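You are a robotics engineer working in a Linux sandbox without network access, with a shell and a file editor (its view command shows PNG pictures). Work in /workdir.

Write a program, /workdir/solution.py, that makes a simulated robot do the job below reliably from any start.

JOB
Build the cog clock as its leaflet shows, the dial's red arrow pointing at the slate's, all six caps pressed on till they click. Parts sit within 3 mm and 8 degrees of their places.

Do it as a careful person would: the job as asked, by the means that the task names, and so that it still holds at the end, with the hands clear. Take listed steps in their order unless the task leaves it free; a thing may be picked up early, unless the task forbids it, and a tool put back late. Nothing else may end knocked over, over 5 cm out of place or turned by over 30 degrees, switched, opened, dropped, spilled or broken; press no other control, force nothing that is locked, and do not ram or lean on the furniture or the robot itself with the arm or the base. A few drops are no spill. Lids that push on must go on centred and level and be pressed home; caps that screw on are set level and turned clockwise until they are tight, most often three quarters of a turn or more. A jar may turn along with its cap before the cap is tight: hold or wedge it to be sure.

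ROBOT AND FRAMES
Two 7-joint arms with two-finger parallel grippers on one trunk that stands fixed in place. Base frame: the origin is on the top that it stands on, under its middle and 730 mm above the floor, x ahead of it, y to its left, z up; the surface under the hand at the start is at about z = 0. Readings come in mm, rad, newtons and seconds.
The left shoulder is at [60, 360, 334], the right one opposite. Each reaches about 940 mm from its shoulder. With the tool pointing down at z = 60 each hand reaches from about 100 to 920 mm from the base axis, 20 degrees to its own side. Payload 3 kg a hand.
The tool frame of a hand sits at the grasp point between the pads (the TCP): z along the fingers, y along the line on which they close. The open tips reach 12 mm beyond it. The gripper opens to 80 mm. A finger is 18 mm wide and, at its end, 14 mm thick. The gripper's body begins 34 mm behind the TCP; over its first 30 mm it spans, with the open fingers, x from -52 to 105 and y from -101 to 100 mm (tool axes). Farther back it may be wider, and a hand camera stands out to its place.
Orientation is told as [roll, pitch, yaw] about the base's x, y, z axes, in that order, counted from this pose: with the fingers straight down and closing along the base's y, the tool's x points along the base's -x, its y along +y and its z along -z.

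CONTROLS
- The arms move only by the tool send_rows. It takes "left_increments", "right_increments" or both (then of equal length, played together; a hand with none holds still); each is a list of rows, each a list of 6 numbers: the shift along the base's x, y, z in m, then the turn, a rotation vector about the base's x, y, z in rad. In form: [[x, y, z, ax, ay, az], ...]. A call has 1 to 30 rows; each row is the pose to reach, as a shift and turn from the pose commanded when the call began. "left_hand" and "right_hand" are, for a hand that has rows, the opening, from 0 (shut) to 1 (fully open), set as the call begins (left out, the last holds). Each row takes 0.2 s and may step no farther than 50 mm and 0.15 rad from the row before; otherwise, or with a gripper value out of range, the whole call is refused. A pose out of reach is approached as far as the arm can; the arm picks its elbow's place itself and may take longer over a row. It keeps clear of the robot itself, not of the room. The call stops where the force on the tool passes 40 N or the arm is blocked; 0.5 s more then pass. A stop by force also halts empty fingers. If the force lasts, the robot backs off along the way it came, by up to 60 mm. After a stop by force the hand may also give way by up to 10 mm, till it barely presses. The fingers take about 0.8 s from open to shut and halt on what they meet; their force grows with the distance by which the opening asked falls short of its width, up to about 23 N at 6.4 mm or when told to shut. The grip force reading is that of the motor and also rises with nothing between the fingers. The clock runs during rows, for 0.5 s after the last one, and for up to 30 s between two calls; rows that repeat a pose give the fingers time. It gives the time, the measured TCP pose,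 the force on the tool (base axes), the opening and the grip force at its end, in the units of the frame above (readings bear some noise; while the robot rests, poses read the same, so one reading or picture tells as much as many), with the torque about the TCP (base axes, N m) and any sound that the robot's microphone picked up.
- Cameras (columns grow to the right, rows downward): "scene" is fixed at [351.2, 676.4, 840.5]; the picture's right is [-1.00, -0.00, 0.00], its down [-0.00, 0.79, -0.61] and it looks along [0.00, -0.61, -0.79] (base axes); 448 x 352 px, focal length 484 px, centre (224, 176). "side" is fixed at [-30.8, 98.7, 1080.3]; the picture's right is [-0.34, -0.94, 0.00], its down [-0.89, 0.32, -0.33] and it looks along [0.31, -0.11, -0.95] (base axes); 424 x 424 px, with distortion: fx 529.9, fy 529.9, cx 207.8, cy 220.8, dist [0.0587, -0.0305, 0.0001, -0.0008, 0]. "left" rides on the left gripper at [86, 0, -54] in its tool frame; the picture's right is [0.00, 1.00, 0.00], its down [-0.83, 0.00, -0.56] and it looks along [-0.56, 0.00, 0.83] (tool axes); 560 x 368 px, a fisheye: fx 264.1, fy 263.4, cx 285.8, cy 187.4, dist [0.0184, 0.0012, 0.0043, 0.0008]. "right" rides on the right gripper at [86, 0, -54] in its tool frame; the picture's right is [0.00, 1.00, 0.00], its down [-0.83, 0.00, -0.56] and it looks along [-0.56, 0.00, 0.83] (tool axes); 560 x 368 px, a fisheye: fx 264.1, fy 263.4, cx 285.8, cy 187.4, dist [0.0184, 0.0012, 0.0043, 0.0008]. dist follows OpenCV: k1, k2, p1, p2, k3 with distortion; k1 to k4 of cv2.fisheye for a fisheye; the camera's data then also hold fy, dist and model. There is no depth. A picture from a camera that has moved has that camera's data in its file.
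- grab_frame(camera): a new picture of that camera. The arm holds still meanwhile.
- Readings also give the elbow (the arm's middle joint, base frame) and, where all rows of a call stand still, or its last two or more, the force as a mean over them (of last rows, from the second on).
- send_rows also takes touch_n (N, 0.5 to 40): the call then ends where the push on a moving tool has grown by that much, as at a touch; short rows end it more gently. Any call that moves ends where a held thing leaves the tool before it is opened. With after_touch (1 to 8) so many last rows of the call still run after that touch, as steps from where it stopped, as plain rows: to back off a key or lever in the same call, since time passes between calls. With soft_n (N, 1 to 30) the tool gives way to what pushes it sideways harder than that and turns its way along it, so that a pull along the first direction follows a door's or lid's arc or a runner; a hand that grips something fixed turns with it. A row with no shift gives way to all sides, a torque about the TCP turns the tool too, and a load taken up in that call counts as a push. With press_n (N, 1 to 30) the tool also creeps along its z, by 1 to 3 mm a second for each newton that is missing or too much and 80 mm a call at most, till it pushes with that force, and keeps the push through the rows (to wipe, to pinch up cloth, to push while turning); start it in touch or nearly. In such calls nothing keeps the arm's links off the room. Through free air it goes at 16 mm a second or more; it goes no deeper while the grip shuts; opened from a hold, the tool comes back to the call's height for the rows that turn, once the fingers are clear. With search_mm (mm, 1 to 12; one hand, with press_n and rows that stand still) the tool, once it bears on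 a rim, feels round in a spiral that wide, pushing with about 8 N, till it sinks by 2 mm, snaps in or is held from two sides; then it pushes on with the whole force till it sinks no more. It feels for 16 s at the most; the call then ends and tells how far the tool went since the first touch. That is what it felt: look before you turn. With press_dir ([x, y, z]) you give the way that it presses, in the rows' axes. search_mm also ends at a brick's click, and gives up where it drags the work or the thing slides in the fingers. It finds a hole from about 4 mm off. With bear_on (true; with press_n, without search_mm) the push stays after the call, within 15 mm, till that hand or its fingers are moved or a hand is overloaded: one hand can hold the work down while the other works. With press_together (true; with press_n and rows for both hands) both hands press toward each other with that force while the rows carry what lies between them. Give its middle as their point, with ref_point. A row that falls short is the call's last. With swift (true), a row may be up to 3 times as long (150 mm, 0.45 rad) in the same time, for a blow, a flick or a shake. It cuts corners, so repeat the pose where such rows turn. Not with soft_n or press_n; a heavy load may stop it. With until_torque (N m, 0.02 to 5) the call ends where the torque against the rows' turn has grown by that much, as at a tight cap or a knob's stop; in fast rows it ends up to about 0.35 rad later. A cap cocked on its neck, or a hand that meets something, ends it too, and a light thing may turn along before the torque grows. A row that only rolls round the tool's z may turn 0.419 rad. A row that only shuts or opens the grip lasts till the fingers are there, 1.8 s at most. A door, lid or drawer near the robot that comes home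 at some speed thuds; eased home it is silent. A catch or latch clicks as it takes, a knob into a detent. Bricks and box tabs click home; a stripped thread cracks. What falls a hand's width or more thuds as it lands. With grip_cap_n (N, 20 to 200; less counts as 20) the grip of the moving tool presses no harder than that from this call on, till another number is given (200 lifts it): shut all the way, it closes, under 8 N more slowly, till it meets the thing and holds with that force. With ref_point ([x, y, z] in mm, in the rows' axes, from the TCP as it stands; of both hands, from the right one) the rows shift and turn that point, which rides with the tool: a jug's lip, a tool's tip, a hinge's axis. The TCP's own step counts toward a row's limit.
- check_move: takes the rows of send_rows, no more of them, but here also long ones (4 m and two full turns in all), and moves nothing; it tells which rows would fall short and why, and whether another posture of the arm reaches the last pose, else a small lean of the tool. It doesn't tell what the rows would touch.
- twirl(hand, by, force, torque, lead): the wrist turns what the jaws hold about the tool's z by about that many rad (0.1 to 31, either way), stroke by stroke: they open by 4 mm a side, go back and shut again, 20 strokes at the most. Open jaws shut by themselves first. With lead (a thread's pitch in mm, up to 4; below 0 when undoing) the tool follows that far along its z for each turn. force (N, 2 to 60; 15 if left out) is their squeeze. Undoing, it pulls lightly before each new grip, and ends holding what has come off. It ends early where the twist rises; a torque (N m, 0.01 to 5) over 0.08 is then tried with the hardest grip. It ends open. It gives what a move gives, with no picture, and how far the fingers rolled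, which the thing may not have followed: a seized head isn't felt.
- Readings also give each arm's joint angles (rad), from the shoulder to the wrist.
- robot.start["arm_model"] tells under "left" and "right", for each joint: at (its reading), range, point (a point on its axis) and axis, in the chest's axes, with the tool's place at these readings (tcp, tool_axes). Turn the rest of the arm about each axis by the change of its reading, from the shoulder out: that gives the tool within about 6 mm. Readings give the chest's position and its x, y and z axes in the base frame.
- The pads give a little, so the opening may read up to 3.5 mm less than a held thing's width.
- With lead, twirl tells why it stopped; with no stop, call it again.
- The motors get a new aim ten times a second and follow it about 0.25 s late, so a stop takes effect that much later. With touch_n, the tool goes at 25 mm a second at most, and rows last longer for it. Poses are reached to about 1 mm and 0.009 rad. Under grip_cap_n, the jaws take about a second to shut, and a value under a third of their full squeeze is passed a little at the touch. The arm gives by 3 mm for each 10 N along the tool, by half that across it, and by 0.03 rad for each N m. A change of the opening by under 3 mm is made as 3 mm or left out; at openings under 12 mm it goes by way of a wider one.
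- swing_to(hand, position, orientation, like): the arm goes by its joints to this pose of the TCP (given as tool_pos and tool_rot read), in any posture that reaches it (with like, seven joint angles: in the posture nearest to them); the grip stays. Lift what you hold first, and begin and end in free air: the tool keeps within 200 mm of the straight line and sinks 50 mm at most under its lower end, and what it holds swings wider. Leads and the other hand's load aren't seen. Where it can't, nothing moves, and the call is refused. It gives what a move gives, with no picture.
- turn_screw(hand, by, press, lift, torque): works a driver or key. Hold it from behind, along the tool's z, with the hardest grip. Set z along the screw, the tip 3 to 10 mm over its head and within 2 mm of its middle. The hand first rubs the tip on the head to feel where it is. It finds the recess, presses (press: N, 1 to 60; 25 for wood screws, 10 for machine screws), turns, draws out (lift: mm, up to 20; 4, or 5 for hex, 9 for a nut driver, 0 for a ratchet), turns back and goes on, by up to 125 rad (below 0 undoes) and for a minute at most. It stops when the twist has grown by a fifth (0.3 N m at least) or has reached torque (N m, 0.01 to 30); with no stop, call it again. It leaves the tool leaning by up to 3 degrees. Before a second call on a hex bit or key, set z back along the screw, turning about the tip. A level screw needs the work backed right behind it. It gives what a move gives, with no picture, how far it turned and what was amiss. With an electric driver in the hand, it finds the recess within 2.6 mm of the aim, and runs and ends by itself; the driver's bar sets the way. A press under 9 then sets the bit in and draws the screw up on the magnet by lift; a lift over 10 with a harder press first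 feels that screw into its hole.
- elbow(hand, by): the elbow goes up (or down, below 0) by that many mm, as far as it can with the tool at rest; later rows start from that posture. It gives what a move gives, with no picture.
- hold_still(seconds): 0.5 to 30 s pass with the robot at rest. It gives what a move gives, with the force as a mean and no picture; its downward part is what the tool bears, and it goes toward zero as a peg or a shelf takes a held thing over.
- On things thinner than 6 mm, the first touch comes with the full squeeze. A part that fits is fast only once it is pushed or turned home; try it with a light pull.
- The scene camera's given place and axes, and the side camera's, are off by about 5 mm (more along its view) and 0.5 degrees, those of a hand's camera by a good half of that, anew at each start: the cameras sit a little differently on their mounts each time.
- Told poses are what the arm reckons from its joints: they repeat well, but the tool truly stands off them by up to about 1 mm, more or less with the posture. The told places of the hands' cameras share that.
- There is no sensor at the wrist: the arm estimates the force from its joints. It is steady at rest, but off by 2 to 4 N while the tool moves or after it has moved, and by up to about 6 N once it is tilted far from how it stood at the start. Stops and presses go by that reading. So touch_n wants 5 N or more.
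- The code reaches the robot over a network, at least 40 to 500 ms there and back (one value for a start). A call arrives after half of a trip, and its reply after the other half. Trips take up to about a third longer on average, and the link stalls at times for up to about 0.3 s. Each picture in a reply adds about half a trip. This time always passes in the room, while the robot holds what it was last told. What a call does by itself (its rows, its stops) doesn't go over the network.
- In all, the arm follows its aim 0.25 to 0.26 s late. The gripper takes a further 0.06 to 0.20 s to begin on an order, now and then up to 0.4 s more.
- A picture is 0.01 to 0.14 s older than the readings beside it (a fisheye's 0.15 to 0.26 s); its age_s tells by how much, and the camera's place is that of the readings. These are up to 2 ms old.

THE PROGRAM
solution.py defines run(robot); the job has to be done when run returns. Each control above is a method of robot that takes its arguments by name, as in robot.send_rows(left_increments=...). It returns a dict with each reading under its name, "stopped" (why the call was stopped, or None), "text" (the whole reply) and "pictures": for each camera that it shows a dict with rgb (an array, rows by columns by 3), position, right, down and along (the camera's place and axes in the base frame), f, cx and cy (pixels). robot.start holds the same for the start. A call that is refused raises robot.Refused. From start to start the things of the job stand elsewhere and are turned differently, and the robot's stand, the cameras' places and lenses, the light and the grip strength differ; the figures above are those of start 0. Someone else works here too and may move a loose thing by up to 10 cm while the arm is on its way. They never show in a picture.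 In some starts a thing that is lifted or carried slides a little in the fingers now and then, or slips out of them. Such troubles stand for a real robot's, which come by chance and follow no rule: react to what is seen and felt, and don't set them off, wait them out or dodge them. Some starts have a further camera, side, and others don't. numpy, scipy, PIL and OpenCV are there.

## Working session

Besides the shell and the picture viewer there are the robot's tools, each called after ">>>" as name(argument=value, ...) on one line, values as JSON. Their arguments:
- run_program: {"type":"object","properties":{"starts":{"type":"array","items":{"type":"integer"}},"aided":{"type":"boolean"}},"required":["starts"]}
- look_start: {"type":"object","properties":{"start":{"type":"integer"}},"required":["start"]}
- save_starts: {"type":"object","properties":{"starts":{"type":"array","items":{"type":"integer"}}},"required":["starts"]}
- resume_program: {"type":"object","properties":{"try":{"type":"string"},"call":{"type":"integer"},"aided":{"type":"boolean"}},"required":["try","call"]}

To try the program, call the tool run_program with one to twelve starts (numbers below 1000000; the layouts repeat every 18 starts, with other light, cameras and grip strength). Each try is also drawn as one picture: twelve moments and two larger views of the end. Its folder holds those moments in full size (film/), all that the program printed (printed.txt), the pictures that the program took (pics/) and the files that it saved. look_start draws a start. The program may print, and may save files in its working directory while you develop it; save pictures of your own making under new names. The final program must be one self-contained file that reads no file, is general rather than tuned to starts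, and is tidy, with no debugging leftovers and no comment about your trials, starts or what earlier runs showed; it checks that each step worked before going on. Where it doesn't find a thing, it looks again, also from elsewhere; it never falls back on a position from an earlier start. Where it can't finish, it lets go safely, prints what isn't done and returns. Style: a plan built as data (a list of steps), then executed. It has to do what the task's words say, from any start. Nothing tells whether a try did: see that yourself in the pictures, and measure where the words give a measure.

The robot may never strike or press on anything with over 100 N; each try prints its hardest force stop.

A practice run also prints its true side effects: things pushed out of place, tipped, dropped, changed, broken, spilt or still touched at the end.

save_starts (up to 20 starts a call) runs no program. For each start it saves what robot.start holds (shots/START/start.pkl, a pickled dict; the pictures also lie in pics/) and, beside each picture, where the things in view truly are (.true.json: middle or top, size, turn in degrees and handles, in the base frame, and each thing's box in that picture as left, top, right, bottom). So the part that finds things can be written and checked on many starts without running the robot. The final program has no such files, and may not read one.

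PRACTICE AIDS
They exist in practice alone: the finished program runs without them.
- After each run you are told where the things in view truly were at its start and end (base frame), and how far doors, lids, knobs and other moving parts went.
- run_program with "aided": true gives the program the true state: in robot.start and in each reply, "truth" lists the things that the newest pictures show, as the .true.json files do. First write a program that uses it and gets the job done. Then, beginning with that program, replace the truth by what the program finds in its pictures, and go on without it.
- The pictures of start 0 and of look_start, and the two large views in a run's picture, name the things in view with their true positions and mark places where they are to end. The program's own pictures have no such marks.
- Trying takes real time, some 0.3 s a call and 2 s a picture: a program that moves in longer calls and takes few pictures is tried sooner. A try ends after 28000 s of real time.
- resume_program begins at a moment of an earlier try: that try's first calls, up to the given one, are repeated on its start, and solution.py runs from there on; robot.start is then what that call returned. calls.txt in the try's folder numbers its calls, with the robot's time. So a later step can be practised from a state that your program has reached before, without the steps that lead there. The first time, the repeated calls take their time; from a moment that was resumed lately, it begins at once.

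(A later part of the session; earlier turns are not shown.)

>>> run_program(starts=[1314,1333,1352,1371,1390,1409,1428,1447,1466,1485,1504,1523])

```text
start 1314: the program ran to its end; ended at 1404 s after 1074 calls; force stops 0; side effects: none; picture: runs/066_start1314/film.png
truly, at the start (base frame, mm): slate plaque middle [361.0, 34.0, 52.0], turned -4.0 degrees; big brass wheel middle [384.0, 304.0, 18.0], turned 28.0 degrees; copper wheel middle [486.0, 318.0, 18.0], turned 174.0 degrees; short spacer middle [205.0, 263.0, 17.0], turned -36.0 degrees; big steel wheel middle [543.0, -336.0, 13.0], turned -148.0 degrees; teal wheel middle [423.0, -290.0, 18.0], turned 10.0 degrees; short spacer middle [212.0, 296.0, 17.0], turned 179.0 degrees; small brass wheel middle [505.0, 210.0, 18.0], turned -4.0 degrees; middle spacer middle [271.0, 327.0, 22.0], turned -117.0 degrees; tall spacer middle [155.0, 176.0, 15.0], turned -78.0 degrees; clock dial middle [335.0, -292.0, 18.0], turned -90.0 degrees; hour hand middle [284.0, -117.0, 17.0], turned -49.0 degrees; minute hand middle [185.0, -56.0, 5.0], turned 90.0 degrees; pearl cap middle [195.0, 126.0, 18.0], turned -55.0 degrees; pearl cap middle [197.0, -199.0, 18.0], turned -54.0 degrees; pearl cap middle [217.0, 198.0, 18.0], turned 56.0 degrees
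truly, at the end (base frame, mm): slate plaque middle [362.0, 36.0, 52.0], turned -4.0 degrees; big brass wheel middle [300.0, 71.0, 30.0], turned 116.0 degrees; copper wheel middle [284.0, 17.0, 40.0], turned 140.0 degrees; short spacer middle [441.0, 48.0, 29.0], turned -25.0 degrees; big steel wheel middle [422.0, -2.0, 30.0], turned -148.0 degrees; teal wheel middle [441.0, 48.0, 40.0], turned -4.0 degrees; short spacer middle [285.0, 17.0, 29.0], turned -66.0 degrees; small brass wheel middle [415.0, 85.0, 50.0], turned 118.0 degrees; middle spacer middle [415.0, 85.0, 34.0], turned -123.0 degrees; tall spacer middle [362.0, 36.0, 39.0], turned -86.0 degrees; clock dial middle [362.0, 36.0, 60.0], turned -3.0 degrees; hour hand middle [353.0, 42.0, 71.0], turned 54.0 degrees; minute hand middle [377.0, 43.0, 80.0], turned -64.0 degrees; pearl cap middle [285.0, 17.0, 52.0], turned -59.0 degrees; pearl cap middle [362.0, 36.0, 91.0], turned -56.0 degrees; pearl cap middle [422.0, -2.0, 42.0], turned 57.0 degrees
The clock is built.

start 1333: the program ran to its end; ended at 1494 s after 969 calls; force stops 0; side effects: none; picture: runs/066_start1333/film.png
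truly, at the start (base frame, mm): slate plaque middle [365.0, 0.0, 52.0], turned -90.0 degrees; big brass wheel middle [472.0, 306.0, 18.0], turned 164.0 degrees; copper wheel middle [460.0, 200.0, 18.0], turned -90.0 degrees; short spacer middle [135.0, 211.0, 5.0], turned -165.0 degrees; big steel wheel middle [489.0, -315.0, 18.0], turned -92.0 degrees; teal wheel middle [476.0, -168.0, 18.0], turned 128.0 degrees; short spacer middle [218.0, 118.0, 17.0], turned 50.0 degrees; small brass wheel middle [330.0, 203.0, 18.0], turned -180.0 degrees; middle spacer middle [227.0, 327.0, 22.0], turned -142.0 degrees; tall spacer middle [154.0, 118.0, 15.0], turned 146.0 degrees; clock dial middle [335.0, -292.0, 18.0], turned -90.0 degrees; hour hand middle [147.0, -42.0, 5.0], turned -101.0 degrees; minute hand middle [140.0, 61.0, 5.0], turned -33.0 degrees; pearl cap middle [237.0, 165.0, 18.0], turned -90.0 degrees; pearl cap middle [143.0, -162.0, 6.0], turned 113.0 degrees; pearl cap middle [65.0, 158.0, 6.0], turned 98.0 degrees
truly, at the end (base frame, mm): slate plaque middle [366.0, 3.0, 52.0], turned -90.0 degrees; big brass wheel middle [396.0, 67.0, 30.0], turned 150.0 degrees; copper wheel middle [341.0, 79.0, 40.0], turned -90.0 degrees; short spacer middle [384.0, -75.0, 29.0], turned -151.0 degrees; big steel wheel middle [333.0, -59.0, 30.0], turned 126.0 degrees; teal wheel middle [384.0, -75.0, 40.0], turned 90.0 degrees; short spacer middle [341.0, 79.0, 29.0], turned -56.0 degrees; small brass wheel middle [419.0, -47.0, 50.0], turned 150.0 degrees; middle spacer middle [418.0, -47.0, 34.0], turned -140.0 degrees; tall spacer middle [366.0, 3.0, 39.0], turned 143.0 degrees; clock dial middle [366.0, 3.0, 60.0], turned -89.0 degrees; hour hand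 middle [372.0, 12.0, 71.0], turned -32.0 degrees; minute hand middle [375.0, -11.0, 80.0], turned -149.0 degrees; pearl cap middle [333.0, -60.0, 42.0], turned -90.0 degrees; pearl cap middle [396.0, 67.0, 42.0], turned 112.0 degrees; pearl cap middle [384.0, -75.0, 52.0], turned 110.0 degrees
The clock is built.

start 1352: the program ran to its end; ended at 1501 s after 1072 calls; force stops 0; side effects: none; picture: runs/066_start1352/film.png
truly, at the start (base frame, mm): slate plaque middle [391.0, -102.0, 52.0], turned 8.0 degrees; big brass wheel middle [514.0, 198.0, 18.0], turned -81.0 degrees; copper wheel middle [342.0, 214.0, 18.0], turned 164.0 degrees; short spacer middle [191.0, 145.0, 17.0], turned 132.0 degrees; big steel wheel middle [533.0, -403.0, 15.0], turned 64.0 degrees; teal wheel middle [486.0, -297.0, 18.0], turned 24.0 degrees; short spacer middle [272.0, 113.0, 17.0], turned -87.0 degrees; small brass wheel middle [381.0, 44.0, 18.0], turned -141.0 degrees; middle spacer middle [179.0, 218.0, 12.0], turned 153.0 degrees; tall spacer middle [282.0, 197.0, 27.0], turned 52.0 degrees; clock dial middle [328.0, -430.0, 18.0], turned -70.0 degrees; hour hand middle [199.0, -207.0, 17.0], turned 150.0 degrees; minute hand middle [223.0, -440.0, 17.0], turned 73.0 degrees; pearl cap middle [119.0, 34.0, 6.0], turned -37.0 degrees; pearl cap middle [151.0, -135.0, 6.0], turned -144.0 degrees; pearl cap middle [79.0, 59.0, 6.0], turned 95.0 degrees
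truly, at the end (base frame, mm): slate plaque middle [390.0, -98.0, 52.0], turned 8.0 degrees; big brass wheel middle [323.0, -78.0, 30.0], turned -52.0 degrees; copper wheel middle [319.0, -133.0, 40.0], turned -136.0 degrees; short spacer middle [465.0, -70.0, 29.0], turned 61.0 degrees; big steel wheel middle [457.0, -123.0, 30.0], turned 80.0 degrees; teal wheel middle [465.0, -71.0, 40.0], turned 8.0 degrees; short spacer middle [318.0, -133.0, 29.0], turned -139.0 degrees; small brass wheel middle [432.0, -40.0, 50.0], turned -113.0 degrees; middle spacer middle [432.0, -40.0, 34.0], turned 180.0 degrees; tall spacer middle [391.0, -99.0, 39.0], turned 61.0 degrees; clock dial middle [390.0, -98.0, 60.0], turned 10.0 degrees; hour hand middle [380.0, -94.0, 71.0], turned 66.0 degrees; minute hand middle [403.0, -88.0, 80.0], turned -52.0 degrees; pearl cap middle [432.0, -40.0, 62.0], turned -43.0 degrees; pearl cap middle [319.0, -133.0, 52.0], turned -144.0 degrees; pearl cap middle [390.0, -98.0, 91.0], turned 91.0 degrees
short spacer: the short spacer has jammed or tipped on its pin
The clock is built.

start 1371: the program ran to its end; ended at 1761 s after 1041 calls; force stops 0; side effects: none; picture: runs/066_start1371/film.png
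truly, at the start (base frame, mm): slate plaque middle [365.0, 0.0, 52.0], turned -90.0 degrees; big brass wheel middle [515.0, 280.0, 18.0], turned 162.0 degrees; copper wheel middle [362.0, 295.0, 18.0], turned -66.0 degrees; short spacer middle [218.0, 334.0, 17.0], turned 16.0 degrees; big steel wheel middle [511.0, -363.0, 18.0], turned -135.0 degrees; teal wheel middle [385.0, -180.0, 18.0], turned 108.0 degrees; short spacer middle [131.0, 146.0, 5.0], turned 149.0 degrees; small brass wheel middle [389.0, 175.0, 18.0], turned 67.0 degrees; middle spacer middle [305.0, 397.0, 10.0], turned 113.0 degrees; tall spacer middle [177.0, 349.0, 15.0], turned -161.0 degrees; clock dial middle [327.0, -335.0, 18.0], turned -95.0 degrees; hour hand middle [230.0, -52.0, 17.0], turned 41.0 degrees; minute hand middle [110.0, -151.0, 5.0], turned -53.0 degrees; pearl cap middle [237.0, 165.0, 18.0], turned -90.0 degrees; pearl cap middle [209.0, -200.0, 18.0], turned 5.0 degrees; pearl cap middle [253.0, 202.0, 18.0], turned 15.0 degrees
truly, at the end (base frame, mm): slate plaque middle [365.0, -5.0, 52.0], turned -90.0 degrees; big brass wheel middle [395.0, 59.0, 30.0], turned 150.0 degrees; copper wheel middle [341.0, 71.0, 40.0], turned -162.0 degrees; short spacer middle [382.0, -83.0, 29.0], turned -57.0 degrees; big steel wheel middle [332.0, -67.0, 30.0], turned -160.0 degrees; teal wheel middle [382.0, -83.0, 40.0], turned -1.0 degrees; short spacer middle [341.0, 71.0, 29.0], turned -87.0 degrees; small brass wheel middle [417.0, -54.0, 50.0], turned 32.0 degrees; middle spacer middle [417.0, -55.0, 34.0], turned 115.0 degrees; tall spacer middle [365.0, -5.0, 39.0], turned -175.0 degrees; clock dial middle [365.0, -5.0, 60.0], turned -90.0 degrees; hour hand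 middle [372.0, 4.0, 71.0], turned -33.0 degrees; minute hand middle [373.0, -20.0, 80.0], turned -151.0 degrees; pearl cap middle [395.0, 59.0, 42.0], turned -60.0 degrees; pearl cap middle [332.0, -67.0, 42.0], turned 6.0 degrees; pearl cap middle [341.0, 71.0, 52.0], turned -2.0 degrees
copper wheel: the copper wheel does not sit right
small brass wheel: the small brass wheel has jammed or tipped on its pin
The clock is built.

start 1390: the program ran to its end; ended at 1718 s after 1135 calls; force stops 0; side effects: none; picture: runs/066_start1390/film.png
truly, at the start (base frame, mm): slate plaque middle [424.0, -15.0, 52.0], turned -100.0 degrees; big brass wheel middle [493.0, 294.0, 18.0], turned 175.0 degrees; copper wheel middle [386.0, 161.0, 18.0], turned -175.0 degrees; short spacer middle [190.0, 311.0, 17.0], turned 49.0 degrees; big steel wheel middle [508.0, -352.0, 18.0], turned -54.0 degrees; teal wheel middle [443.0, -216.0, 18.0], turned -47.0 degrees; short spacer middle [279.0, 168.0, 17.0], turned -156.0 degrees; small brass wheel middle [387.0, 231.0, 18.0], turned -173.0 degrees; middle spacer middle [274.0, 406.0, 10.0], turned -87.0 degrees; tall spacer middle [162.0, 208.0, 15.0], turned 131.0 degrees; clock dial middle [323.0, -334.0, 18.0], turned -69.0 degrees; hour hand middle [220.0, -24.0, 17.0], turned -13.0 degrees; minute hand middle [139.0, -246.0, 5.0], turned 73.0 degrees; pearl cap middle [96.0, 170.0, 6.0], turned 20.0 degrees; pearl cap middle [207.0, -147.0, 18.0], turned 13.0 degrees; pearl cap middle [61.0, 244.0, 6.0], turned 16.0 degrees
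truly, at the end (base frame, mm): slate plaque middle [428.0, -15.0, 52.0], turned -100.0 degrees; big brass wheel middle [469.0, 43.0, 30.0], turned -159.0 degrees; copper wheel middle [418.0, 64.0, 40.0], turned 116.0 degrees; short spacer middle [431.0, -95.0, 29.0], turned 17.0 degrees; big steel wheel middle [384.0, -71.0, 30.0], turned -100.0 degrees; teal wheel middle [431.0, -95.0, 40.0], turned -100.0 degrees; short spacer middle [418.0, 64.0, 29.0], turned 32.0 degrees; small brass wheel middle [471.0, -73.0, 50.0], turned -98.0 degrees; middle spacer middle [471.0, -73.0, 34.0], turned -95.0 degrees; tall spacer middle [428.0, -15.0, 39.0], turned 124.0 degrees; clock dial middle [428.0, -15.0, 60.0], turned -99.0 degrees; hour hand middle [435.0, -7.0, 71.0], turned -42.0 degrees; minute hand middle [434.0, -31.0, 79.0], turned -160.0 degrees; pearl cap middle [432.0, -95.0, 52.0], turned 22.0 degrees; pearl cap middle [384.0, -70.0, 42.0], turned -106.0 degrees; pearl cap middle [428.0, -15.0, 91.0], turned 11.0 degrees
The clock is built.

start 1409: the program ran to its end; ended at 1589 s after 1153 calls; force stops 0; side effects: none; picture: runs/066_start1409/film.png
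truly, at the start (base frame, mm): slate plaque middle [344.0, -32.0, 52.0], turned 19.0 degrees; big brass wheel middle [426.0, 274.0, 18.0], turned 164.0 degrees; copper wheel middle [454.0, 159.0, 18.0], turned -91.0 degrees; short spacer middle [260.0, 113.0, 17.0], turned 157.0 degrees; big steel wheel middle [510.0, -339.0, 17.0], turned 80.0 degrees; teal wheel middle [343.0, -238.0, 18.0], turned 146.0 degrees; short spacer middle [281.0, 306.0, 17.0], turned -166.0 degrees; small brass wheel middle [377.0, 181.0, 18.0], turned 141.0 degrees; middle spacer middle [241.0, 342.0, 10.0], turned -160.0 degrees; tall spacer middle [149.0, 239.0, 15.0], turned 11.0 degrees; clock dial middle [293.0, -366.0, 18.0], turned -169.0 degrees; hour hand middle [138.0, -25.0, 5.0], turned -89.0 degrees; minute hand middle [137.0, 34.0, 5.0], turned 117.0 degrees; pearl cap middle [249.0, 149.0, 18.0], turned 130.0 degrees; pearl cap middle [181.0, -181.0, 18.0], turned -90.0 degrees; pearl cap middle [216.0, 196.0, 18.0], turned 137.0 degrees
truly, at the end (base frame, mm): slate plaque middle [341.0, -33.0, 52.0], turned 19.0 degrees; big brass wheel middle [271.0, -26.0, 30.0], turned -161.0 degrees; copper wheel middle [277.0, -80.0, 40.0], turned -126.0 degrees; short spacer middle [277.0, -80.0, 29.0], turned 84.0 degrees; big steel wheel middle [411.0, -45.0, 30.0], turned -125.0 degrees; teal wheel middle [410.0, 8.0, 40.0], turned -162.0 degrees; short spacer middle [409.0, 8.0, 29.0], turned -108.0 degrees; small brass wheel middle [371.0, 32.0, 50.0], turned 139.0 degrees; middle spacer middle [372.0, 33.0, 34.0], turned -165.0 degrees; tall spacer middle [342.0, -33.0, 39.0], turned 33.0 degrees; clock dial middle [342.0, -33.0, 60.0], turned 18.0 degrees; hour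 hand middle [331.0, -30.0, 71.0], turned 76.0 degrees; minute hand middle [352.0, -20.0, 80.0], turned -41.0 degrees; pearl cap middle [411.0, -45.0, 42.0], turned 134.0 degrees; pearl cap middle [271.0, -25.0, 42.0], turned -86.0 degrees; pearl cap middle [277.0, -80.0, 52.0], turned -175.0 degrees
The clock is built.

start 1428: the program ran to its end; ended at 1979 s after 1456 calls; force stops 0; side effects: none; picture: runs/066_start1428/film.png
truly, at the start (base frame, mm): slate plaque middle [412.0, -117.0, 52.0], turned 1.0 degrees; big brass wheel middle [532.0, 219.0, 15.0], turned 61.0 degrees; copper wheel middle [370.0, 199.0, 18.0], turned 90.0 degrees; short spacer middle [208.0, 203.0, 17.0], turned 22.0 degrees; big steel wheel middle [522.0, -458.0, 18.0], turned -172.0 degrees; teal wheel middle [435.0, -327.0, 18.0], turned 56.0 degrees; short spacer middle [245.0, 206.0, 17.0], turned -75.0 degrees; small brass wheel middle [378.0, 127.0, 18.0], turned -129.0 degrees; middle spacer middle [159.0, 203.0, 10.0], turned -124.0 degrees; tall spacer middle [297.0, 216.0, 27.0], turned -49.0 degrees; clock dial middle [332.0, -411.0, 18.0], turned 82.0 degrees; hour hand middle [189.0, -242.0, 17.0], turned 147.0 degrees; minute hand middle [213.0, -149.0, 17.0], turned 66.0 degrees; pearl cap middle [147.0, 121.0, 6.0], turned 64.0 degrees; pearl cap middle [58.0, -203.0, 6.0], turned -124.0 degrees; pearl cap middle [181.0, 85.0, 6.0], turned -101.0 degrees
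truly, at the end (base frame, mm): slate plaque middle [417.0, -116.0, 52.0], turned 1.0 degrees; big brass wheel middle [353.0, -87.0, 30.0], turned 60.0 degrees; copper wheel middle [341.0, -141.0, 40.0], turned 73.0 degrees; short spacer middle [495.0, -98.0, 29.0], turned 72.0 degrees; big steel wheel middle [480.0, -150.0, 30.0], turned -144.0 degrees; teal wheel middle [495.0, -98.0, 40.0], turned -89.0 degrees; short spacer middle [342.0, -141.0, 29.0], turned -167.0 degrees; small brass wheel middle [466.0, -63.0, 50.0], turned -1.0 degrees; middle spacer middle [466.0, -64.0, 34.0], turned 95.0 degrees; tall spacer middle [417.0, -117.0, 39.0], turned -55.0 degrees; clock dial middle [417.0, -116.0, 60.0], turned 1.0 degrees; hour hand middle [408.0, -111.0, 71.0], turned 58.0 degrees; minute hand middle [449.0, -141.0, 61.0], turned -20.0 degrees; pearl cap middle [479.0, -150.0, 42.0], turned -25.0 degrees; pearl cap middle [495.0, -98.0, 52.0], turned -103.0 degrees; pearl cap middle [181.0, 85.0, 6.0], turned -101.0 degrees
big steel wheel: the big steel wheel has slid too far in the fingers
big steel wheel: the big steel wheel has slid too far in the fingers
dial: the dial has jammed or tipped on its pin
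The dial no longer sits right, and has to go on anew.
dial: the minute hand does not show where it was
Stopping: no minute hand is to be found.
Not done: the minute hand on the centre pin.
Not done: the cap on the centre pin.

start 1447: the program ran to its end; ended at 1460 s after 1126 calls; force stops 0; side effects: none; picture: runs/066_start1447/film.png
truly, at the start (base frame, mm): slate plaque middle [357.0, -22.0, 52.0], turned -91.0 degrees; big brass wheel middle [447.0, 287.0, 18.0], turned -91.0 degrees; copper wheel middle [454.0, 201.0, 18.0], turned 1.0 degrees; short spacer middle [197.0, 111.0, 17.0], turned -155.0 degrees; big steel wheel middle [543.0, -353.0, 6.0], turned -142.0 degrees; teal wheel middle [406.0, -221.0, 18.0], turned -54.0 degrees; short spacer middle [246.0, 114.0, 17.0], turned 174.0 degrees; small brass wheel middle [354.0, 196.0, 18.0], turned 172.0 degrees; middle spacer middle [271.0, 232.0, 22.0], turned 128.0 degrees; tall spacer middle [324.0, 373.0, 8.0], turned -12.0 degrees; clock dial middle [322.0, -314.0, 18.0], turned -91.0 degrees; hour hand middle [239.0, -312.0, 17.0], turned 123.0 degrees; minute hand middle [237.0, 23.0, 17.0], turned 136.0 degrees; pearl cap middle [160.0, 255.0, 6.0], turned 13.0 degrees; pearl cap middle [183.0, -157.0, 18.0], turned 57.0 degrees; pearl cap middle [217.0, 214.0, 18.0], turned 84.0 degrees
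truly, at the end (base frame, mm): slate plaque middle [355.0, -23.0, 52.0], turned -91.0 degrees; big brass wheel middle [386.0, 40.0, 30.0], turned -91.0 degrees; copper wheel middle [332.0, 53.0, 40.0], turned -20.0 degrees; short spacer middle [371.0, -102.0, 29.0], turned -169.0 degrees; big steel wheel middle [320.0, -85.0, 30.0], turned -91.0 degrees; teal wheel middle [371.0, -101.0, 40.0], turned 0.0 degrees; short spacer middle [332.0, 53.0, 29.0], turned 100.0 degrees; small brass wheel middle [406.0, -74.0, 50.0], turned 149.0 degrees; middle spacer middle [406.0, -74.0, 34.0], turned 130.0 degrees; tall spacer middle [355.0, -24.0, 39.0], turned 25.0 degrees; clock dial middle [355.0, -23.0, 60.0], turned -90.0 degrees; hour hand middle [361.0, -14.0, 71.0], turned -33.0 degrees; minute hand middle [363.0, -38.0, 80.0], turned -151.0 degrees; pearl cap middle [371.0, -102.0, 52.0], turned 27.0 degrees; pearl cap middle [320.0, -85.0, 42.0], turned 88.0 degrees; pearl cap middle [332.0, 53.0, 52.0], turned 98.0 degrees
The clock is built.

start 1466: the program ran to its end; ended at 2021 s after 1395 calls; force stops 0; side effects: none; picture: runs/066_start1466/film.png
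truly, at the start (base frame, mm): slate plaque middle [371.0, 19.0, 52.0], turned -88.0 degrees; big brass wheel middle [423.0, 360.0, 18.0], turned 165.0 degrees; copper wheel middle [380.0, 231.0, 18.0], turned -61.0 degrees; short spacer middle [166.0, 447.0, 5.0], turned 161.0 degrees; big steel wheel middle [385.0, -294.0, 18.0], turned 96.0 degrees; teal wheel middle [499.0, -206.0, 6.0], turned 81.0 degrees; short spacer middle [159.0, 272.0, 17.0], turned -40.0 degrees; small brass wheel middle [302.0, 254.0, 18.0], turned -106.0 degrees; middle spacer middle [161.0, 173.0, 22.0], turned -88.0 degrees; tall spacer middle [91.0, 203.0, 15.0], turned -8.0 degrees; clock dial middle [285.0, -242.0, 18.0], turned -90.0 degrees; hour hand middle [33.0, -218.0, 5.0], turned 47.0 degrees; minute hand middle [181.0, 72.0, 17.0], turned 127.0 degrees; pearl cap middle [37.0, 198.0, 6.0], turned 49.0 degrees; pearl cap middle [173.0, -56.0, 18.0], turned 117.0 degrees; pearl cap middle [5.0, 236.0, 6.0], turned 105.0 degrees
truly, at the end (base frame, mm): slate plaque middle [369.0, 18.0, 52.0], turned -88.0 degrees; big brass wheel middle [397.0, 82.0, 30.0], turned 151.0 degrees; copper wheel middle [342.0, 93.0, 40.0], turned -87.0 degrees; short spacer middle [388.0, -60.0, 29.0], turned 55.0 degrees; big steel wheel middle [336.0, -46.0, 30.0], turned -16.0 degrees; teal wheel middle [389.0, -60.0, 40.0], turned 92.0 degrees; short spacer middle [342.0, 93.0, 29.0], turned 172.0 degrees; small brass wheel middle [422.0, -31.0, 50.0], turned -88.0 degrees; middle spacer middle [422.0, -31.0, 34.0], turned -69.0 degrees; tall spacer middle [369.0, 17.0, 39.0], turned -7.0 degrees; clock dial middle [369.0, 17.0, 60.0], turned -88.0 degrees; hour hand middle [374.0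, 27.0, 71.0], turned -31.0 degrees; minute hand middle [377.0, 3.0, 80.0], turned -148.0 degrees; pearl cap middle [388.0, -60.0, 52.0], turned -1.0 degrees; pearl cap middle [397.0, 82.0, 42.0], turned 116.0 degrees; pearl cap middle [369.0, 18.0, 91.0], turned 120.0 degrees
short spacer: the short spacer is not on its pin
short spacer: the short spacer is not on its pin
The clock is built.

start 1485: the program ran to its end; ended at 3894 s after 2728 calls; force stops 0; side effects: none; picture: runs/066_start1485/film.png
truly, at the start (base frame, mm): slate plaque middle [315.0, 0.0, 52.0], turned -90.0 degrees; big brass wheel middle [330.0, 300.0, 18.0], turned -123.0 degrees; copper wheel middle [402.0, 171.0, 18.0], turned -103.0 degrees; short spacer middle [153.0, 156.0, 17.0], turned -19.0 degrees; big steel wheel middle [457.0, -331.0, 18.0], turned -93.0 degrees; teal wheel middle [427.0, -235.0, 18.0], turned -17.0 degrees; short spacer middle [158.0, 200.0, 17.0], turned -78.0 degrees; small brass wheel middle [315.0, 190.0, 18.0], turned -90.0 degrees; middle spacer middle [131.0, 248.0, 10.0], turned -68.0 degrees; tall spacer middle [103.0, 168.0, 15.0], turned 104.0 degrees; clock dial middle [259.0, -278.0, 18.0], turned 155.0 degrees; hour hand middle [112.0, 46.0, 5.0], turned -128.0 degrees; minute hand middle [173.0, -52.0, 17.0], turned -167.0 degrees; pearl cap middle [63.0, 159.0, 6.0], turned -140.0 degrees; pearl cap middle [187.0, -144.0, 18.0], turned 114.0 degrees; pearl cap middle [-29.0, 111.0, 6.0], turned -106.0 degrees
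truly, at the end (base frame, mm): slate plaque middle [317.0, 1.0, 52.0], turned -90.0 degrees; big brass wheel middle [346.0, 66.0, 30.0], turned -90.0 degrees; copper wheel middle [293.0, 78.0, 40.0], turned -161.0 degrees; short spacer middle [293.0, 78.0, 29.0], turned 116.0 degrees; big steel wheel middle [283.0, -61.0, 30.0], turned -18.0 degrees; teal wheel middle [334.0, -76.0, 40.0], turned 0.0 degrees; short spacer middle [334.0, -76.0, 29.0], turned -78.0 degrees; small brass wheel middle [369.0, -48.0, 50.0], turned -90.0 degrees; middle spacer middle [369.0, -48.0, 34.0], turned -133.0 degrees; tall spacer middle [317.0, 1.0, 39.0], turned 105.0 degrees; clock dial middle [317.0, 2.0, 60.0], turned -90.0 degrees; hour hand middle [322.0, 11.0, 71.0], turned -32.0 degrees; minute hand middle [325.0, -13.0, 79.0], turned -150.0 degrees; pearl cap middle [292.0, 77.0, 52.0], turned -169.0 degrees; pearl cap middle [283.0, -61.0, 42.0], turned 71.0 degrees; pearl cap middle [334.0, -76.0, 52.0], turned -157.0 degrees
cap: the fingers met something on their way to the cap
cap: the fingers met something on their way to the cap
cap: the fingers met something on their way to the cap
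cap: the cap does not show where it was
cap: the cap slipped out of the fingers
cap: the fingers met something on their way to the cap
cap: the fingers met something on their way to the cap
cap: the fingers met something on their way to the cap
dial: the dial slipped out of the fingers
hour hand: the fingers met something on their way to the hour hand
hour hand: the fingers met something on their way to the hour hand
cap: the cap can't be brought to its pin as it is held
cap: the cap slipped out of the fingers
Stopping: the cap could not be put on the centre pin.
Not done: the cap on the centre pin.

start 1504: the program ran to its end; ended at 1678 s after 1107 calls; force stops 0; side effects: none; picture: runs/066_start1504/film.png
truly, at the start (base frame, mm): slate plaque middle [397.0, -93.0, 52.0], turned 12.0 degrees; big brass wheel middle [344.0, 86.0, 18.0], turned 6.0 degrees; copper wheel middle [497.0, 187.0, 18.0], turned 2.0 degrees; short spacer middle [182.0, 313.0, 8.0], turned 94.0 degrees; big steel wheel middle [523.0, -344.0, 17.0], turned -45.0 degrees; teal wheel middle [422.0, -323.0, 18.0], turned 119.0 degrees; short spacer middle [257.0, 288.0, 17.0], turned 127.0 degrees; small brass wheel middle [353.0, 267.0, 18.0], turned 19.0 degrees; middle spacer middle [290.0, 403.0, 10.0], turned -54.0 degrees; tall spacer middle [299.0, 301.0, 27.0], turned 78.0 degrees; clock dial middle [307.0, -277.0, 18.0], turned 92.0 degrees; hour hand middle [237.0, 97.0, 17.0], turned -40.0 degrees; minute hand middle [136.0, -55.0, 5.0], turned 127.0 degrees; pearl cap middle [125.0, 136.0, 6.0], turned -97.0 degrees; pearl cap middle [205.0, -188.0, 18.0], turned 77.0 degrees; pearl cap middle [260.0, 231.0, 18.0], turned 53.0 degrees
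truly, at the end (base frame, mm): slate plaque middle [395.0, -93.0, 52.0], turned 12.0 degrees; big brass wheel middle [326.0, -77.0, 30.0], turned -48.0 degrees; copper wheel middle [326.0, -132.0, 40.0], turned 12.0 degrees; short spacer middle [468.0, -60.0, 29.0], turned 96.0 degrees; big steel wheel middle [463.0, -114.0, 30.0], turned 81.0 degrees; teal wheel middle [468.0, -60.0, 40.0], turned 103.0 degrees; short spacer middle [326.0, -132.0, 29.0], turned 66.0 degrees; small brass wheel middle [433.0, -32.0, 50.0], turned 9.0 degrees; middle spacer middle [433.0, -32.0, 34.0], turned -56.0 degrees; tall spacer middle [396.0, -93.0, 39.0], turned 79.0 degrees; clock dial middle [395.0, -93.0, 60.0], turned 12.0 degrees; hour hand middle [385.0, -89.0, 71.0], turned 69.0 degrees; minute hand middle [408.0, -82.0, 80.0], turned -48.0 degrees; pearl cap middle [468.0, -60.0, 52.0], turned -101.0 degrees; pearl cap middle [463.0, -113.0, 42.0], turned 104.0 degrees; pearl cap middle [434.0, -32.0, 62.0], turned 51.0 degrees
The clock is built.

start 1523: the program ran to its end; ended at 1506 s after 955 calls; force stops 0; side effects: none; picture: runs/066_start1523/film.png
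truly, at the start (base frame, mm): slate plaque middle [365.0, 0.0, 52.0], turned -90.0 degrees; big brass wheel middle [445.0, 283.0, 18.0], turned 20.0 degrees; copper wheel middle [411.0, 187.0, 18.0], turned 106.0 degrees; short spacer middle [193.0, 174.0, 17.0], turned 23.0 degrees; big steel wheel middle [463.0, -350.0, 18.0], turned 78.0 degrees; teal wheel middle [462.0, -227.0, 18.0], turned -34.0 degrees; short spacer middle [228.0, 403.0, 5.0], turned 171.0 degrees; small brass wheel middle [492.0, 64.0, 18.0], turned -74.0 degrees; middle spacer middle [204.0, 283.0, 22.0], turned 118.0 degrees; tall spacer middle [215.0, 219.0, 27.0], turned 173.0 degrees; clock dial middle [335.0, -292.0, 18.0], turned -90.0 degrees; hour hand middle [203.0, -316.0, 17.0], turned -130.0 degrees; minute hand middle [205.0, -53.0, 17.0], turned -67.0 degrees; pearl cap middle [220.0, 125.0, 18.0], turned 61.0 degrees; pearl cap middle [181.0, -173.0, 6.0], turned 175.0 degrees; pearl cap middle [263.0, 193.0, 18.0], turned 103.0 degrees
truly, at the end (base frame, mm): slate plaque middle [363.0, 2.0, 52.0], turned -90.0 degrees; big brass wheel middle [393.0, 66.0, 30.0], turned 30.0 degrees; copper wheel middle [338.0, 77.0, 40.0], turned 55.0 degrees; short spacer middle [338.0, 78.0, 29.0], turned 3.0 degrees; big steel wheel middle [328.0, -60.0, 30.0], turned 126.0 degrees; teal wheel middle [380.0, -76.0, 40.0], turned -91.0 degrees; short spacer middle [379.0, -76.0, 29.0], turned 136.0 degrees; small brass wheel middle [414.0, -48.0, 50.0], turned -91.0 degrees; middle spacer middle [414.0, -48.0, 34.0], turned 122.0 degrees; tall spacer middle [363.0, 2.0, 39.0], turned 176.0 degrees; clock dial middle [362.0, 1.0, 60.0], turned -89.0 degrees; hour hand middle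 [368.0, 11.0, 71.0], turned -33.0 degrees; minute hand middle [371.0, -13.0, 80.0], turned -150.0 degrees; pearl cap middle [328.0, -60.0, 42.0], turned 46.0 degrees; pearl cap middle [363.0, 2.0, 91.0], turned 171.0 degrees; pearl cap middle [393.0, 66.0, 42.0], turned 119.0 degrees
The clock is built.
```

```bash
cd /workdir; cp -r dev/src dev/src_066; cp solution.py dev/final_066.py; ls runs/066_start1428 | head; ls runs/066_start1428/pics | wc -l; cat dev/brief.py dev/pics.py; python dev/brief.py 066_start1428 900 | head -400
```

```text
calls.txt
film
film.png
pics
printed.txt
solution.py
374
import sys,re
# brief.py run [from-call]: the log without the routine lines
for d in sys.argv[1].split(','):
    lo=int(sys.argv[2]) if len(sys.argv)>2 else 0; n=0; checks=0; print('==',d)
    for l in open(f'/workdir/runs/{d}/log.txt'):
        m=re.match(r'\s*(?:# |STEP |[a-z]+ |MOVED )(\d+)',l); n=int(m.group(1)) if m else n
        if n<lo: continue
        w=l.split()
        if w[0]=='#' and w[2]=='check': checks+=1; continue
        if w[0]=='slate' and float(w[1][2:])>0.4: continue
        if w[0]=='load' and 'SLID' not in l and float(w[4][2:])>0.3: continue
        if w[0]=='entry' and w[2]=='True': continue
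        if w[0]=='#' and 'touch' in l.split(' w ')[-1] : continue
        if w[0]=='#' and 'snap' in l: continue
        if w[0]=='seated' and abs(float(w[2]))<1.5: continue
        if w[0]=='confirm' and float(w[3][2:])>0.3: continue
        if not lo:
            if w[0]=='examine' and 'None' not in l and 'tilt 0' in l: continue
            if w[0]=='take' and 'None' not in l and w[-1]<'4s' and len(w[-1])<3 and not checks: continue
            if w[0]=='STEP': print(f"[{w[1]} {' '.join(w[2:-4])}]",end=' '); continue
        print((f'({checks} checks)' if checks else '')+re.sub(r"[',]",'',l.rstrip())[:170]); checks=0
import sys,cv2,numpy as np,glob
# pics.py dir n n n ... : contact sheet of the program's pictures (rotated so that the fingers are at the top)
d=sys.argv[1]; ims=[]
for n in sys.argv[2:]:
    f=sorted((f for f in glob.glob(f'{d}/pics/*.png') if '/000_' not in f),key=lambda f:int(f.split('/')[-1].split('_')[0]))[int(n)-1]; im=cv2.imread(f); im=(255*(im/255.)**0.75).astype(np.uint8)
    cv2.putText(im,f.split('/')[-1],(4,16),0,0.5,(0,255,255),1,cv2.LINE_AA); ims.append(im)
c=min(3,len(ims))
while len(ims)%c: ims.append(ims[0]*0)
cv2.imwrite('/workdir/view/a.png',np.vstack([np.hstack(ims[i:i+c]) for i in range(0,len(ims),c)]))
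== 066_start1428Traceback (most recent call last):
  File "/workdir/dev/brief.py", line 5, in <module>
    for l in open(f'/workdir/runs/{d}/log.txt'):
             ~~~~^^^^^^^^^^^^^^^^^^^^^^^^^^^^^^
FileNotFoundError: [Errno 2] No such file or directory: '/workdir/runs/066_start1428/log.txt'
```

View /workdir/runs/066_start1428/film.png

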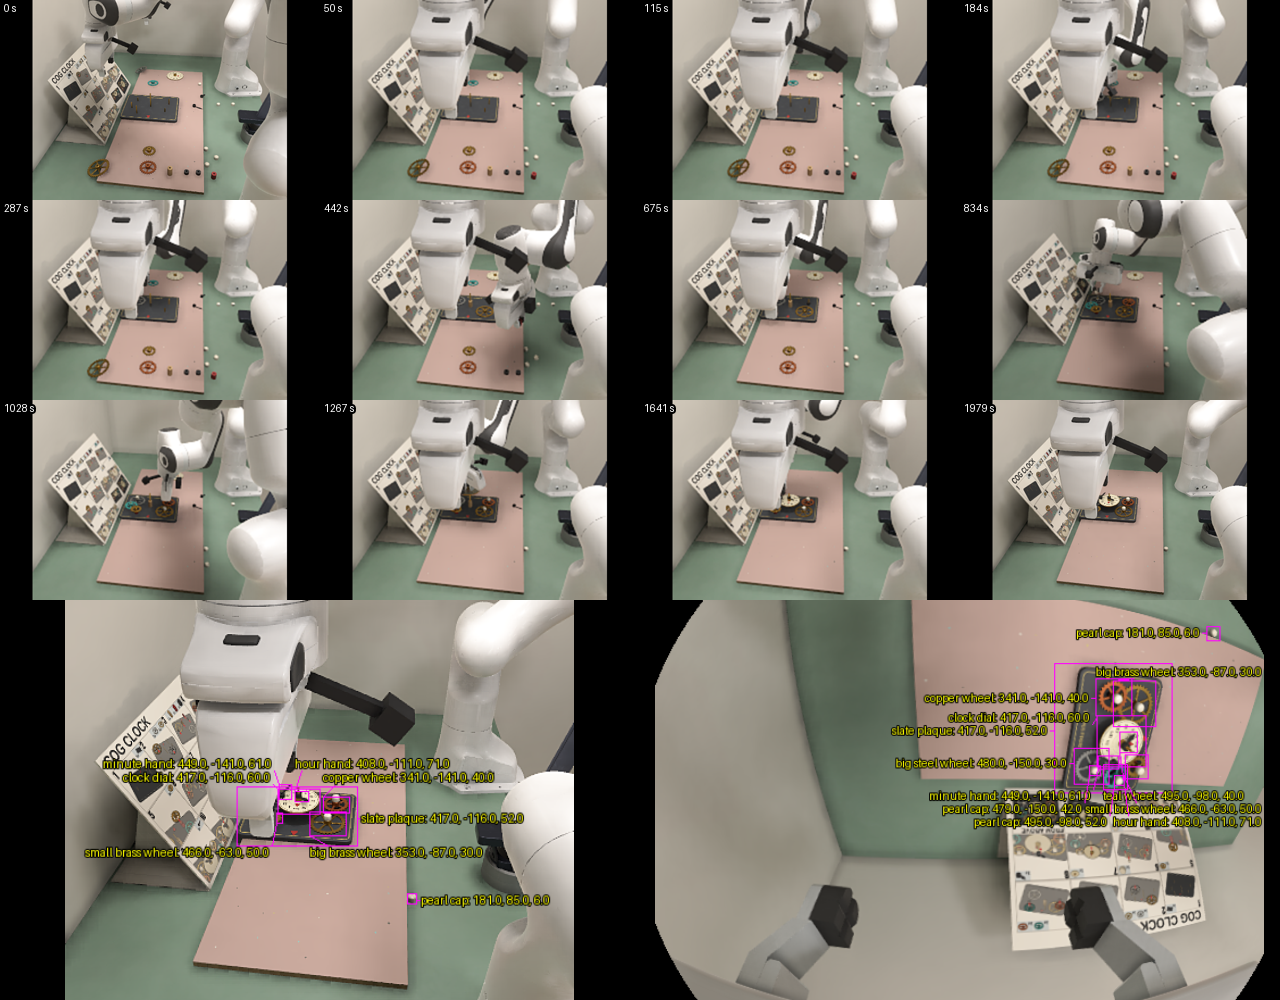

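```bash
cd /workdir; head -5 runs/066_start1428/calls.txt | cut -c1-400; wc -l runs/066_start1428/calls.txt; ls runs/066_start1428/pics | grep png | sort -n | tail -110 | tr '\n' ' '; cat dev/dbg.py
```

```text
1 1.4 s send_rows
2 3.5 s swing_to
3 4.7 s send_rows
4 6.3 s swing_to
5 8.0 s swing_to
1456 runs/066_start1428/calls.txt
636_left.png 646_left.png 654_left.png 657_left.png 662_left.png 673_left.png 682_left.png 708_right.png 715_right.png 729_left.png 738_left.png 747_left.png 768_right.png 775_right.png 790_left.png 799_left.png 808_left.png 816_left.png 839_right.png 842_right.png 852_right.png 868_right.png 871_right.png 880_right.png 890_right.png 897_right.png 920_left.png 927_left.png 932_left.png 941_left.png 951_left.png 973_right.png 976_right.png 981_right.png 992_right.png 1012_right.png 1019_right.png 1028_right.png 1038_right.png 1046_right.png 1048_right.png 1055_right.png 1057_right.png 1066_right.png 1080_left.png 1089_left.png 1100_left.png 1108_left.png 1118_left.png 1127_left.png 1140_right.png 1144_right.png 1149_right.png 1155_right.png 1162_right.png 1171_right.png 1192_right.png 1202_right.png 1210_right.png 1218_right.png 1225_right.png 1234_right.png 1244_right.png 1253_right.png 1261_right.png 1268_right.png 1279_left.png 1283_left.png 1287_left.png 1291_left.png 1300_right.png 1304_right.png 1309_right.png 1313_right.png 1317_right.png 1321_right.png 1325_right.png 1336_left.png 1340_left.png 1344_left.png 1348_left.png 1352_left.png 1356_left.png 1365_right.png 1370_right.png 1374_right.png 1378_right.png 1382_right.png 1386_right.png 1391_right.png 1400_left.png 1404_left.png 1410_left.png 1417_left.png 1429_right.png 1436_right.png 1443_right.png 1450_right.png 1457_right.png 1465_right.png 1468_right.png 1475_right.png 1478_right.png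 1485_right.png 1492_right.png 1499_right.png 1503_right.png 1510_right.png 1513_right.png 1520_right.png import time,pickle
LOG=open('log.txt','w')
def log(*a): print(*a,file=LOG,flush=True)
REC=[]
P=lambda p:(p.pos,p.rot)
def r1(v): return np.round(v,1).tolist()
class Spy:
    def __init__(s,robot): s.r=robot; s.start=robot.start; s.Refused=robot.Refused; s.truth=[]; s.n=0; s.pic=0; s.seen={}; s.touched=set(); s.t=0
    def watch(s):
        for t in s.truth:
            k=t['name']
            if 'cap' in k or 'short' in k or any(n in k for n in s.touched): continue
            if k in s.seen and np.linalg.norm(np.subtract(t['centre'],s.seen[k]))>6: log('  MOVED',s.n,k,s.seen[k],t['centre'],'hand passed at',r1(min((boxes_gaps(hand_boxes(o),(p.inv@s.seen[k])[None])[0] for p,o in TRAIL),default=0)))
            s.seen[k]=t['centre']
    def __getattr__(s,name):
        def call(**k):
            try: o=getattr(s.r,name)(**k)
            except s.Refused as e: s.n+=1; log('  #',s.n,name,'REFUSED',str(e)[:200]); raise
            s.n+=1; s.t=o.get('time',s.t)
            if name=='grab_frame': s.truth=o.get('truth') or []; s.pic+=1; s.watch()
            side='left' if 'left_increments' in k or k.get('hand')=='left' else 'right'
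            opts={a:b for a,b in k.items() if 'increments' not in a and a not in('position','orientation','like','press_dir')}
            if name=='check_move':
                if 'fall short' in o['text']: log('  #',s.n,'check',o['text'][o['text'].index('(row'):][:90].replace('\n',' '))
            elif name!='grab_frame' and (o.get('stopped') or 'heard' in o['text']):
                log('  #',s.n,name,opts,r1(o[side+'_tool_pos']),'F',r1(o[side+'_contact_force']),'w',o[side+'_gripper_width'],(o.get('stopped') or '').split('; the commanded')[0].replace('the force on the tool changed by as much as was asked','touch').split(': ',1)[-1][:150],[l for l in o['text'].split('\n') if 'heard' in l] or '')
            if name=='swing_to' and np.abs(np.subtract(o[side+'_joint angles'],k['like'])).max()>0.35: log('  #',s.n,'swing off',r1(o[side+'_joint angles']),r1(k['like']))
            return o
        return call
_note=Arm.note
TRAIL=[]
def note(arm,reply):
    try: _note(arm,reply)
    finally:
        B=arm.linkage.balls(arm.posture[None])[0]; g=(solids_gap(POST,B)-Linkage.RADII); h=solids_gap(POST,arm.pose@hand_points(27)).min()
        q,sl=arm.linkage.solve([arm.pose]); d=np.linalg.norm(arm.linkage.balls(q)[0][:2].mean(0)-B[:2].mean(0))
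        if d>140 and reply.get('time',0)>7 and abs(d-getattr(arm,'dev',0))>25: log('  ELBOW',arm.side,round(d),r1(arm.pose.pos),r1(arm.posture))
        if d<=140 or abs(d-getattr(arm,'dev',0))>25: arm.dev=d
        if min(g.min(),h)<4: log('  NEAR POST',arm.side,r1(g),r1(h),r1(arm.posture))
Arm.note=note
_send=Arm.send
MOVES=[]
def send(arm,poses,**k):
    TRAIL.extend((p,round(arm.opening)) for p in in_steps(arm.aim,poses,10,5)); del TRAIL[:-600]; q,a=arm.posture,arm.aim
    try: return _send(arm,poses,**k)
    finally:
        if not all(a.near(p,30,10) for p in poses): MOVES.append((arm.robot.n,arm.side,q,[P(p) for p in [a,*poses]],arm.posture,P(arm.pose))); pickle.dump(MOVES,open('moves.pkl','wb'))
Arm.send=send
Plain=Builder
class Builder(Plain):
    def __init__(s,robot): s.spy=Spy(robot); super().__init__(s.spy)
    def carry_out(s,step):
        log('STEP',s.spy.n,step.part,step.pin,f't {s.spy.t:.0f} cpu {time.process_time():.0f}'); s.step=step
        try: super().carry_out(step)
        except Stuck as e: log('FAILED',e); raise
    def retire(s):
        super().retire(); log('END',s.spy.n,f'p{s.spy.pic} t {s.spy.t:.0f} cpu {time.process_time():.0f}')
    def true(s,kind,mid):
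        T=[t for t in s.spy.truth if kind.name in t['name']]
        t=min(T,key=lambda t:np.linalg.norm(mid-t['centre']),default=None)
        return t if t and np.linalg.norm(mid-t['centre'])<25 else None
    def err(s,kind,pose):
        m=pose@((kind.hull.min(0)+kind.hull.max(0))/2); t=s.true(kind,m)
        return f"e{r1(m-t['centre'])} tilt {pose.tilt:.0f}/{t['tilt']} ey {wrap(pose.yaw-t['yaw'],kind.period) if kind.period else 0:.1f}" if t else f"tilt {pose.tilt:.0f}"
    def examine(s,spot,kinds):
        t=time.process_time(); p=super().examine(spot,kinds)
        log(' examine',s.spy.n,f'p{s.spy.pic}',r1(spot.middle),spot.spread,'->',p and (p.kind.name,r1(p.middle),s.err(p.kind,p.pose)),f'{time.process_time()-t:.0f}s')
        s.rec('examine',s.busy,kinds=[k.name for k in kinds],middle=spot.middle,spread=spot.spread,found=p and (p.kind.name,P(p.pose))); return p
    def take_stock(s):
        super().take_stock(); log(' stock',s.spy.n,len(s.scene.loose),'slate',r1(s.scene.slate.pos),round(s.scene.slate.yaw,1))
    def take(s,part,options):
        t=time.process_time(); options=list(options); s.spy.touched.add(part.kind.name); s.tk=''
        arm=super().take(part,options)
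        log(' take',s.spy.n,part.kind.name,len(options),arm and (arm.side,arm.opening,'hub',r1(arm.load.middle),'tilt',round(180-arm.pose.tilt),'yaw',round(bearing(-arm.pose.rot[:,0])),'j',r1(arm.posture[1:4])),s.tk,f'{time.process_time()-t:.0f}s'); return arm
    def debug_take(s,arm,part,fit):
        s.tk=f'p{s.spy.pic} sh{fit.share:.2f} d{r1((fit.pose.pos-part.pose.pos)@arm.pose.rot)[:2]}'; s.rec('take',arm,part=(part.kind.name,P(part.pose)))
        if fit.share<0.3: log('  pre-grasp',s.tk)
    def push(s,part):
        t=time.process_time(); r=super().push(part); log(' push',s.spy.n,part.kind.name,r1(part.middle),r and (s.busy.side,r1(s.pushed_from[-1].pos),'tilt',round(180-s.busy.pose.tilt),'to',r1(s.scene.loose[-1].middle)),f'{time.process_time()-t:.0f}s'); return r
    def put_aside(s,arm):
        load=arm.load; super().put_aside(arm); log(' aside',s.spy.n,r1(s.scene.loose[-1].middle),'tilt',round(load.carried(arm.pose).pose.tilt))
    def debug_load(s,arm,view,firm,slid,fit):
        s.rec('load',arm); k=arm.load.kind; was=view.tool@arm.load.pose
        d=lambda f:f"sh{f.share:.2f} net{f.net:.0f} d{r1((f.pose@k.core-was@k.core)@view.tool.rot)} r{r1(np.degrees(rotvec(f.pose.rot@was.rot.T))@view.tool.rot)[1:]}"
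        log('  load',s.spy.n,f'p{s.spy.pic}','firm',d(firm),s.err(k,fit.pose),'| SLID '+d(slid) if fit is slid else f'| {slid.net-firm.net:.0f}')
    def debug_slate(s,view,fit):
        log('  slate',f"sh{fit.share:.2f} d{r1(fit.pose.pos-s.scene.slate.pos)} yaw {fit.pose.yaw:.1f} tilt {fit.pose.tilt:.1f}")
    def debug_brink(s,arm,end,nudge): s.br=(nudge,r1(((arm.pose.pos-end.pos)*(X+Y))@end.rot)[:2])
    def debug_entry(s,arm,end,brink,ok):
        log('  entry',s.spy.n,ok,'nudge,brink',*s.br,'at',r1(((arm.pose.pos-end.pos)*(X+Y))@end.rot)[:2],'depth',r1(brink-arm.pose.pos[2]),arm.side); s.rec('push',arm,ok=ok,end=P(end),at=P(arm.pose))
    def seat(s,arm,step):
        r=super().seat(arm,step); log('  seated',s.spy.n,r1(r),arm.sounds); return r
    def rec(s,what,arm,**k):
        REC.append(dict(what=what,pic=s.spy.pic,side=arm.side,opening=arm.opening,mount=arm.mount.pos,tint=arm.board_tint,slate=P(s.scene.slate),board=(P(s.scene.board),s.scene.board_half),cams={a.side:(a.mount and a.mount.pos,a.board_tint) for a in s.arms},seated=[(p.kind.name,P(p.pose)) for p in s.scene.seated],load=arm.load and (arm.load.kind.name,P(arm.load.pose)),step=(s.step.part,s.step.pin,s.step.yaw),truth=s.spy.truth,**k)); pickle.dump(REC,open('rec.pkl','wb'))
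    def debug_confirm(s,kind,view,seen,fit):
        s.rec('confirm',s.busy)
        log('  confirm',s.spy.n,f'p{s.spy.pic}',f"sh{fit.share:.2f} d{r1(fit.pose.pos-seen.pos)} dyaw {wrap(fit.pose.yaw-seen.yaw):.1f} f{fit.firmness[-1]:.0f}",kind.name,s.err(kind,fit.pose))
```

```bash
cd /workdir; cat > dev/pn.py <<'EOF'
import sys,cv2,numpy as np,glob
# pn.py run a b [cols]: contact sheet of the pictures whose file number lies in a..b ; or pn.py run n,n,n
d='/workdir/runs/'+sys.argv[1]
F=sorted((f for f in glob.glob(f'{d}/pics/*.png') if '/000_' not in f),key=lambda f:int(f.split('/')[-1].split('_')[0]))
num=lambda f:int(f.split('/')[-1].split('_')[0])
if ',' in sys.argv[2]: S=[int(x) for x in sys.argv[2].split(',') if x]; F=[f for f in F if num(f) in S]; c=int(sys.argv[3]) if len(sys.argv)>3 else 3
else: F=[f for f in F if int(sys.argv[2])<=num(f)<=int(sys.argv[3])]; c=int(sys.argv[4]) if len(sys.argv)>4 else 3
ims=[]
for f in F:
    im=cv2.imread(f); im=(255*(im/255.)**0.75).astype(np.uint8)
    cv2.putText(im,f.split('/')[-1],(4,16),0,0.5,(0,255,255),1,cv2.LINE_AA); ims.append(im)
c=min(c,len(ims))
while len(ims)%c: ims.append(ims[0]*0)
cv2.imwrite('/workdir/view/a.png',np.vstack([np.hstack(ims[i:i+c]) for i in range(0,len(ims),c)]))
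EOF
python dev/pn.py 066_start1428 1140 1262; cat runs/066_start1428/printed.txt
```

```text
big steel wheel: the big steel wheel has slid too far in the fingers
big steel wheel: the big steel wheel has slid too far in the fingers
dial: the dial has jammed or tipped on its pin
The dial no longer sits right, and has to go on anew.
dial: the minute hand does not show where it was
Stopping: no minute hand is to be found.
Not done: the minute hand on the centre pin.
Not done: the cap on the centre pin.
```

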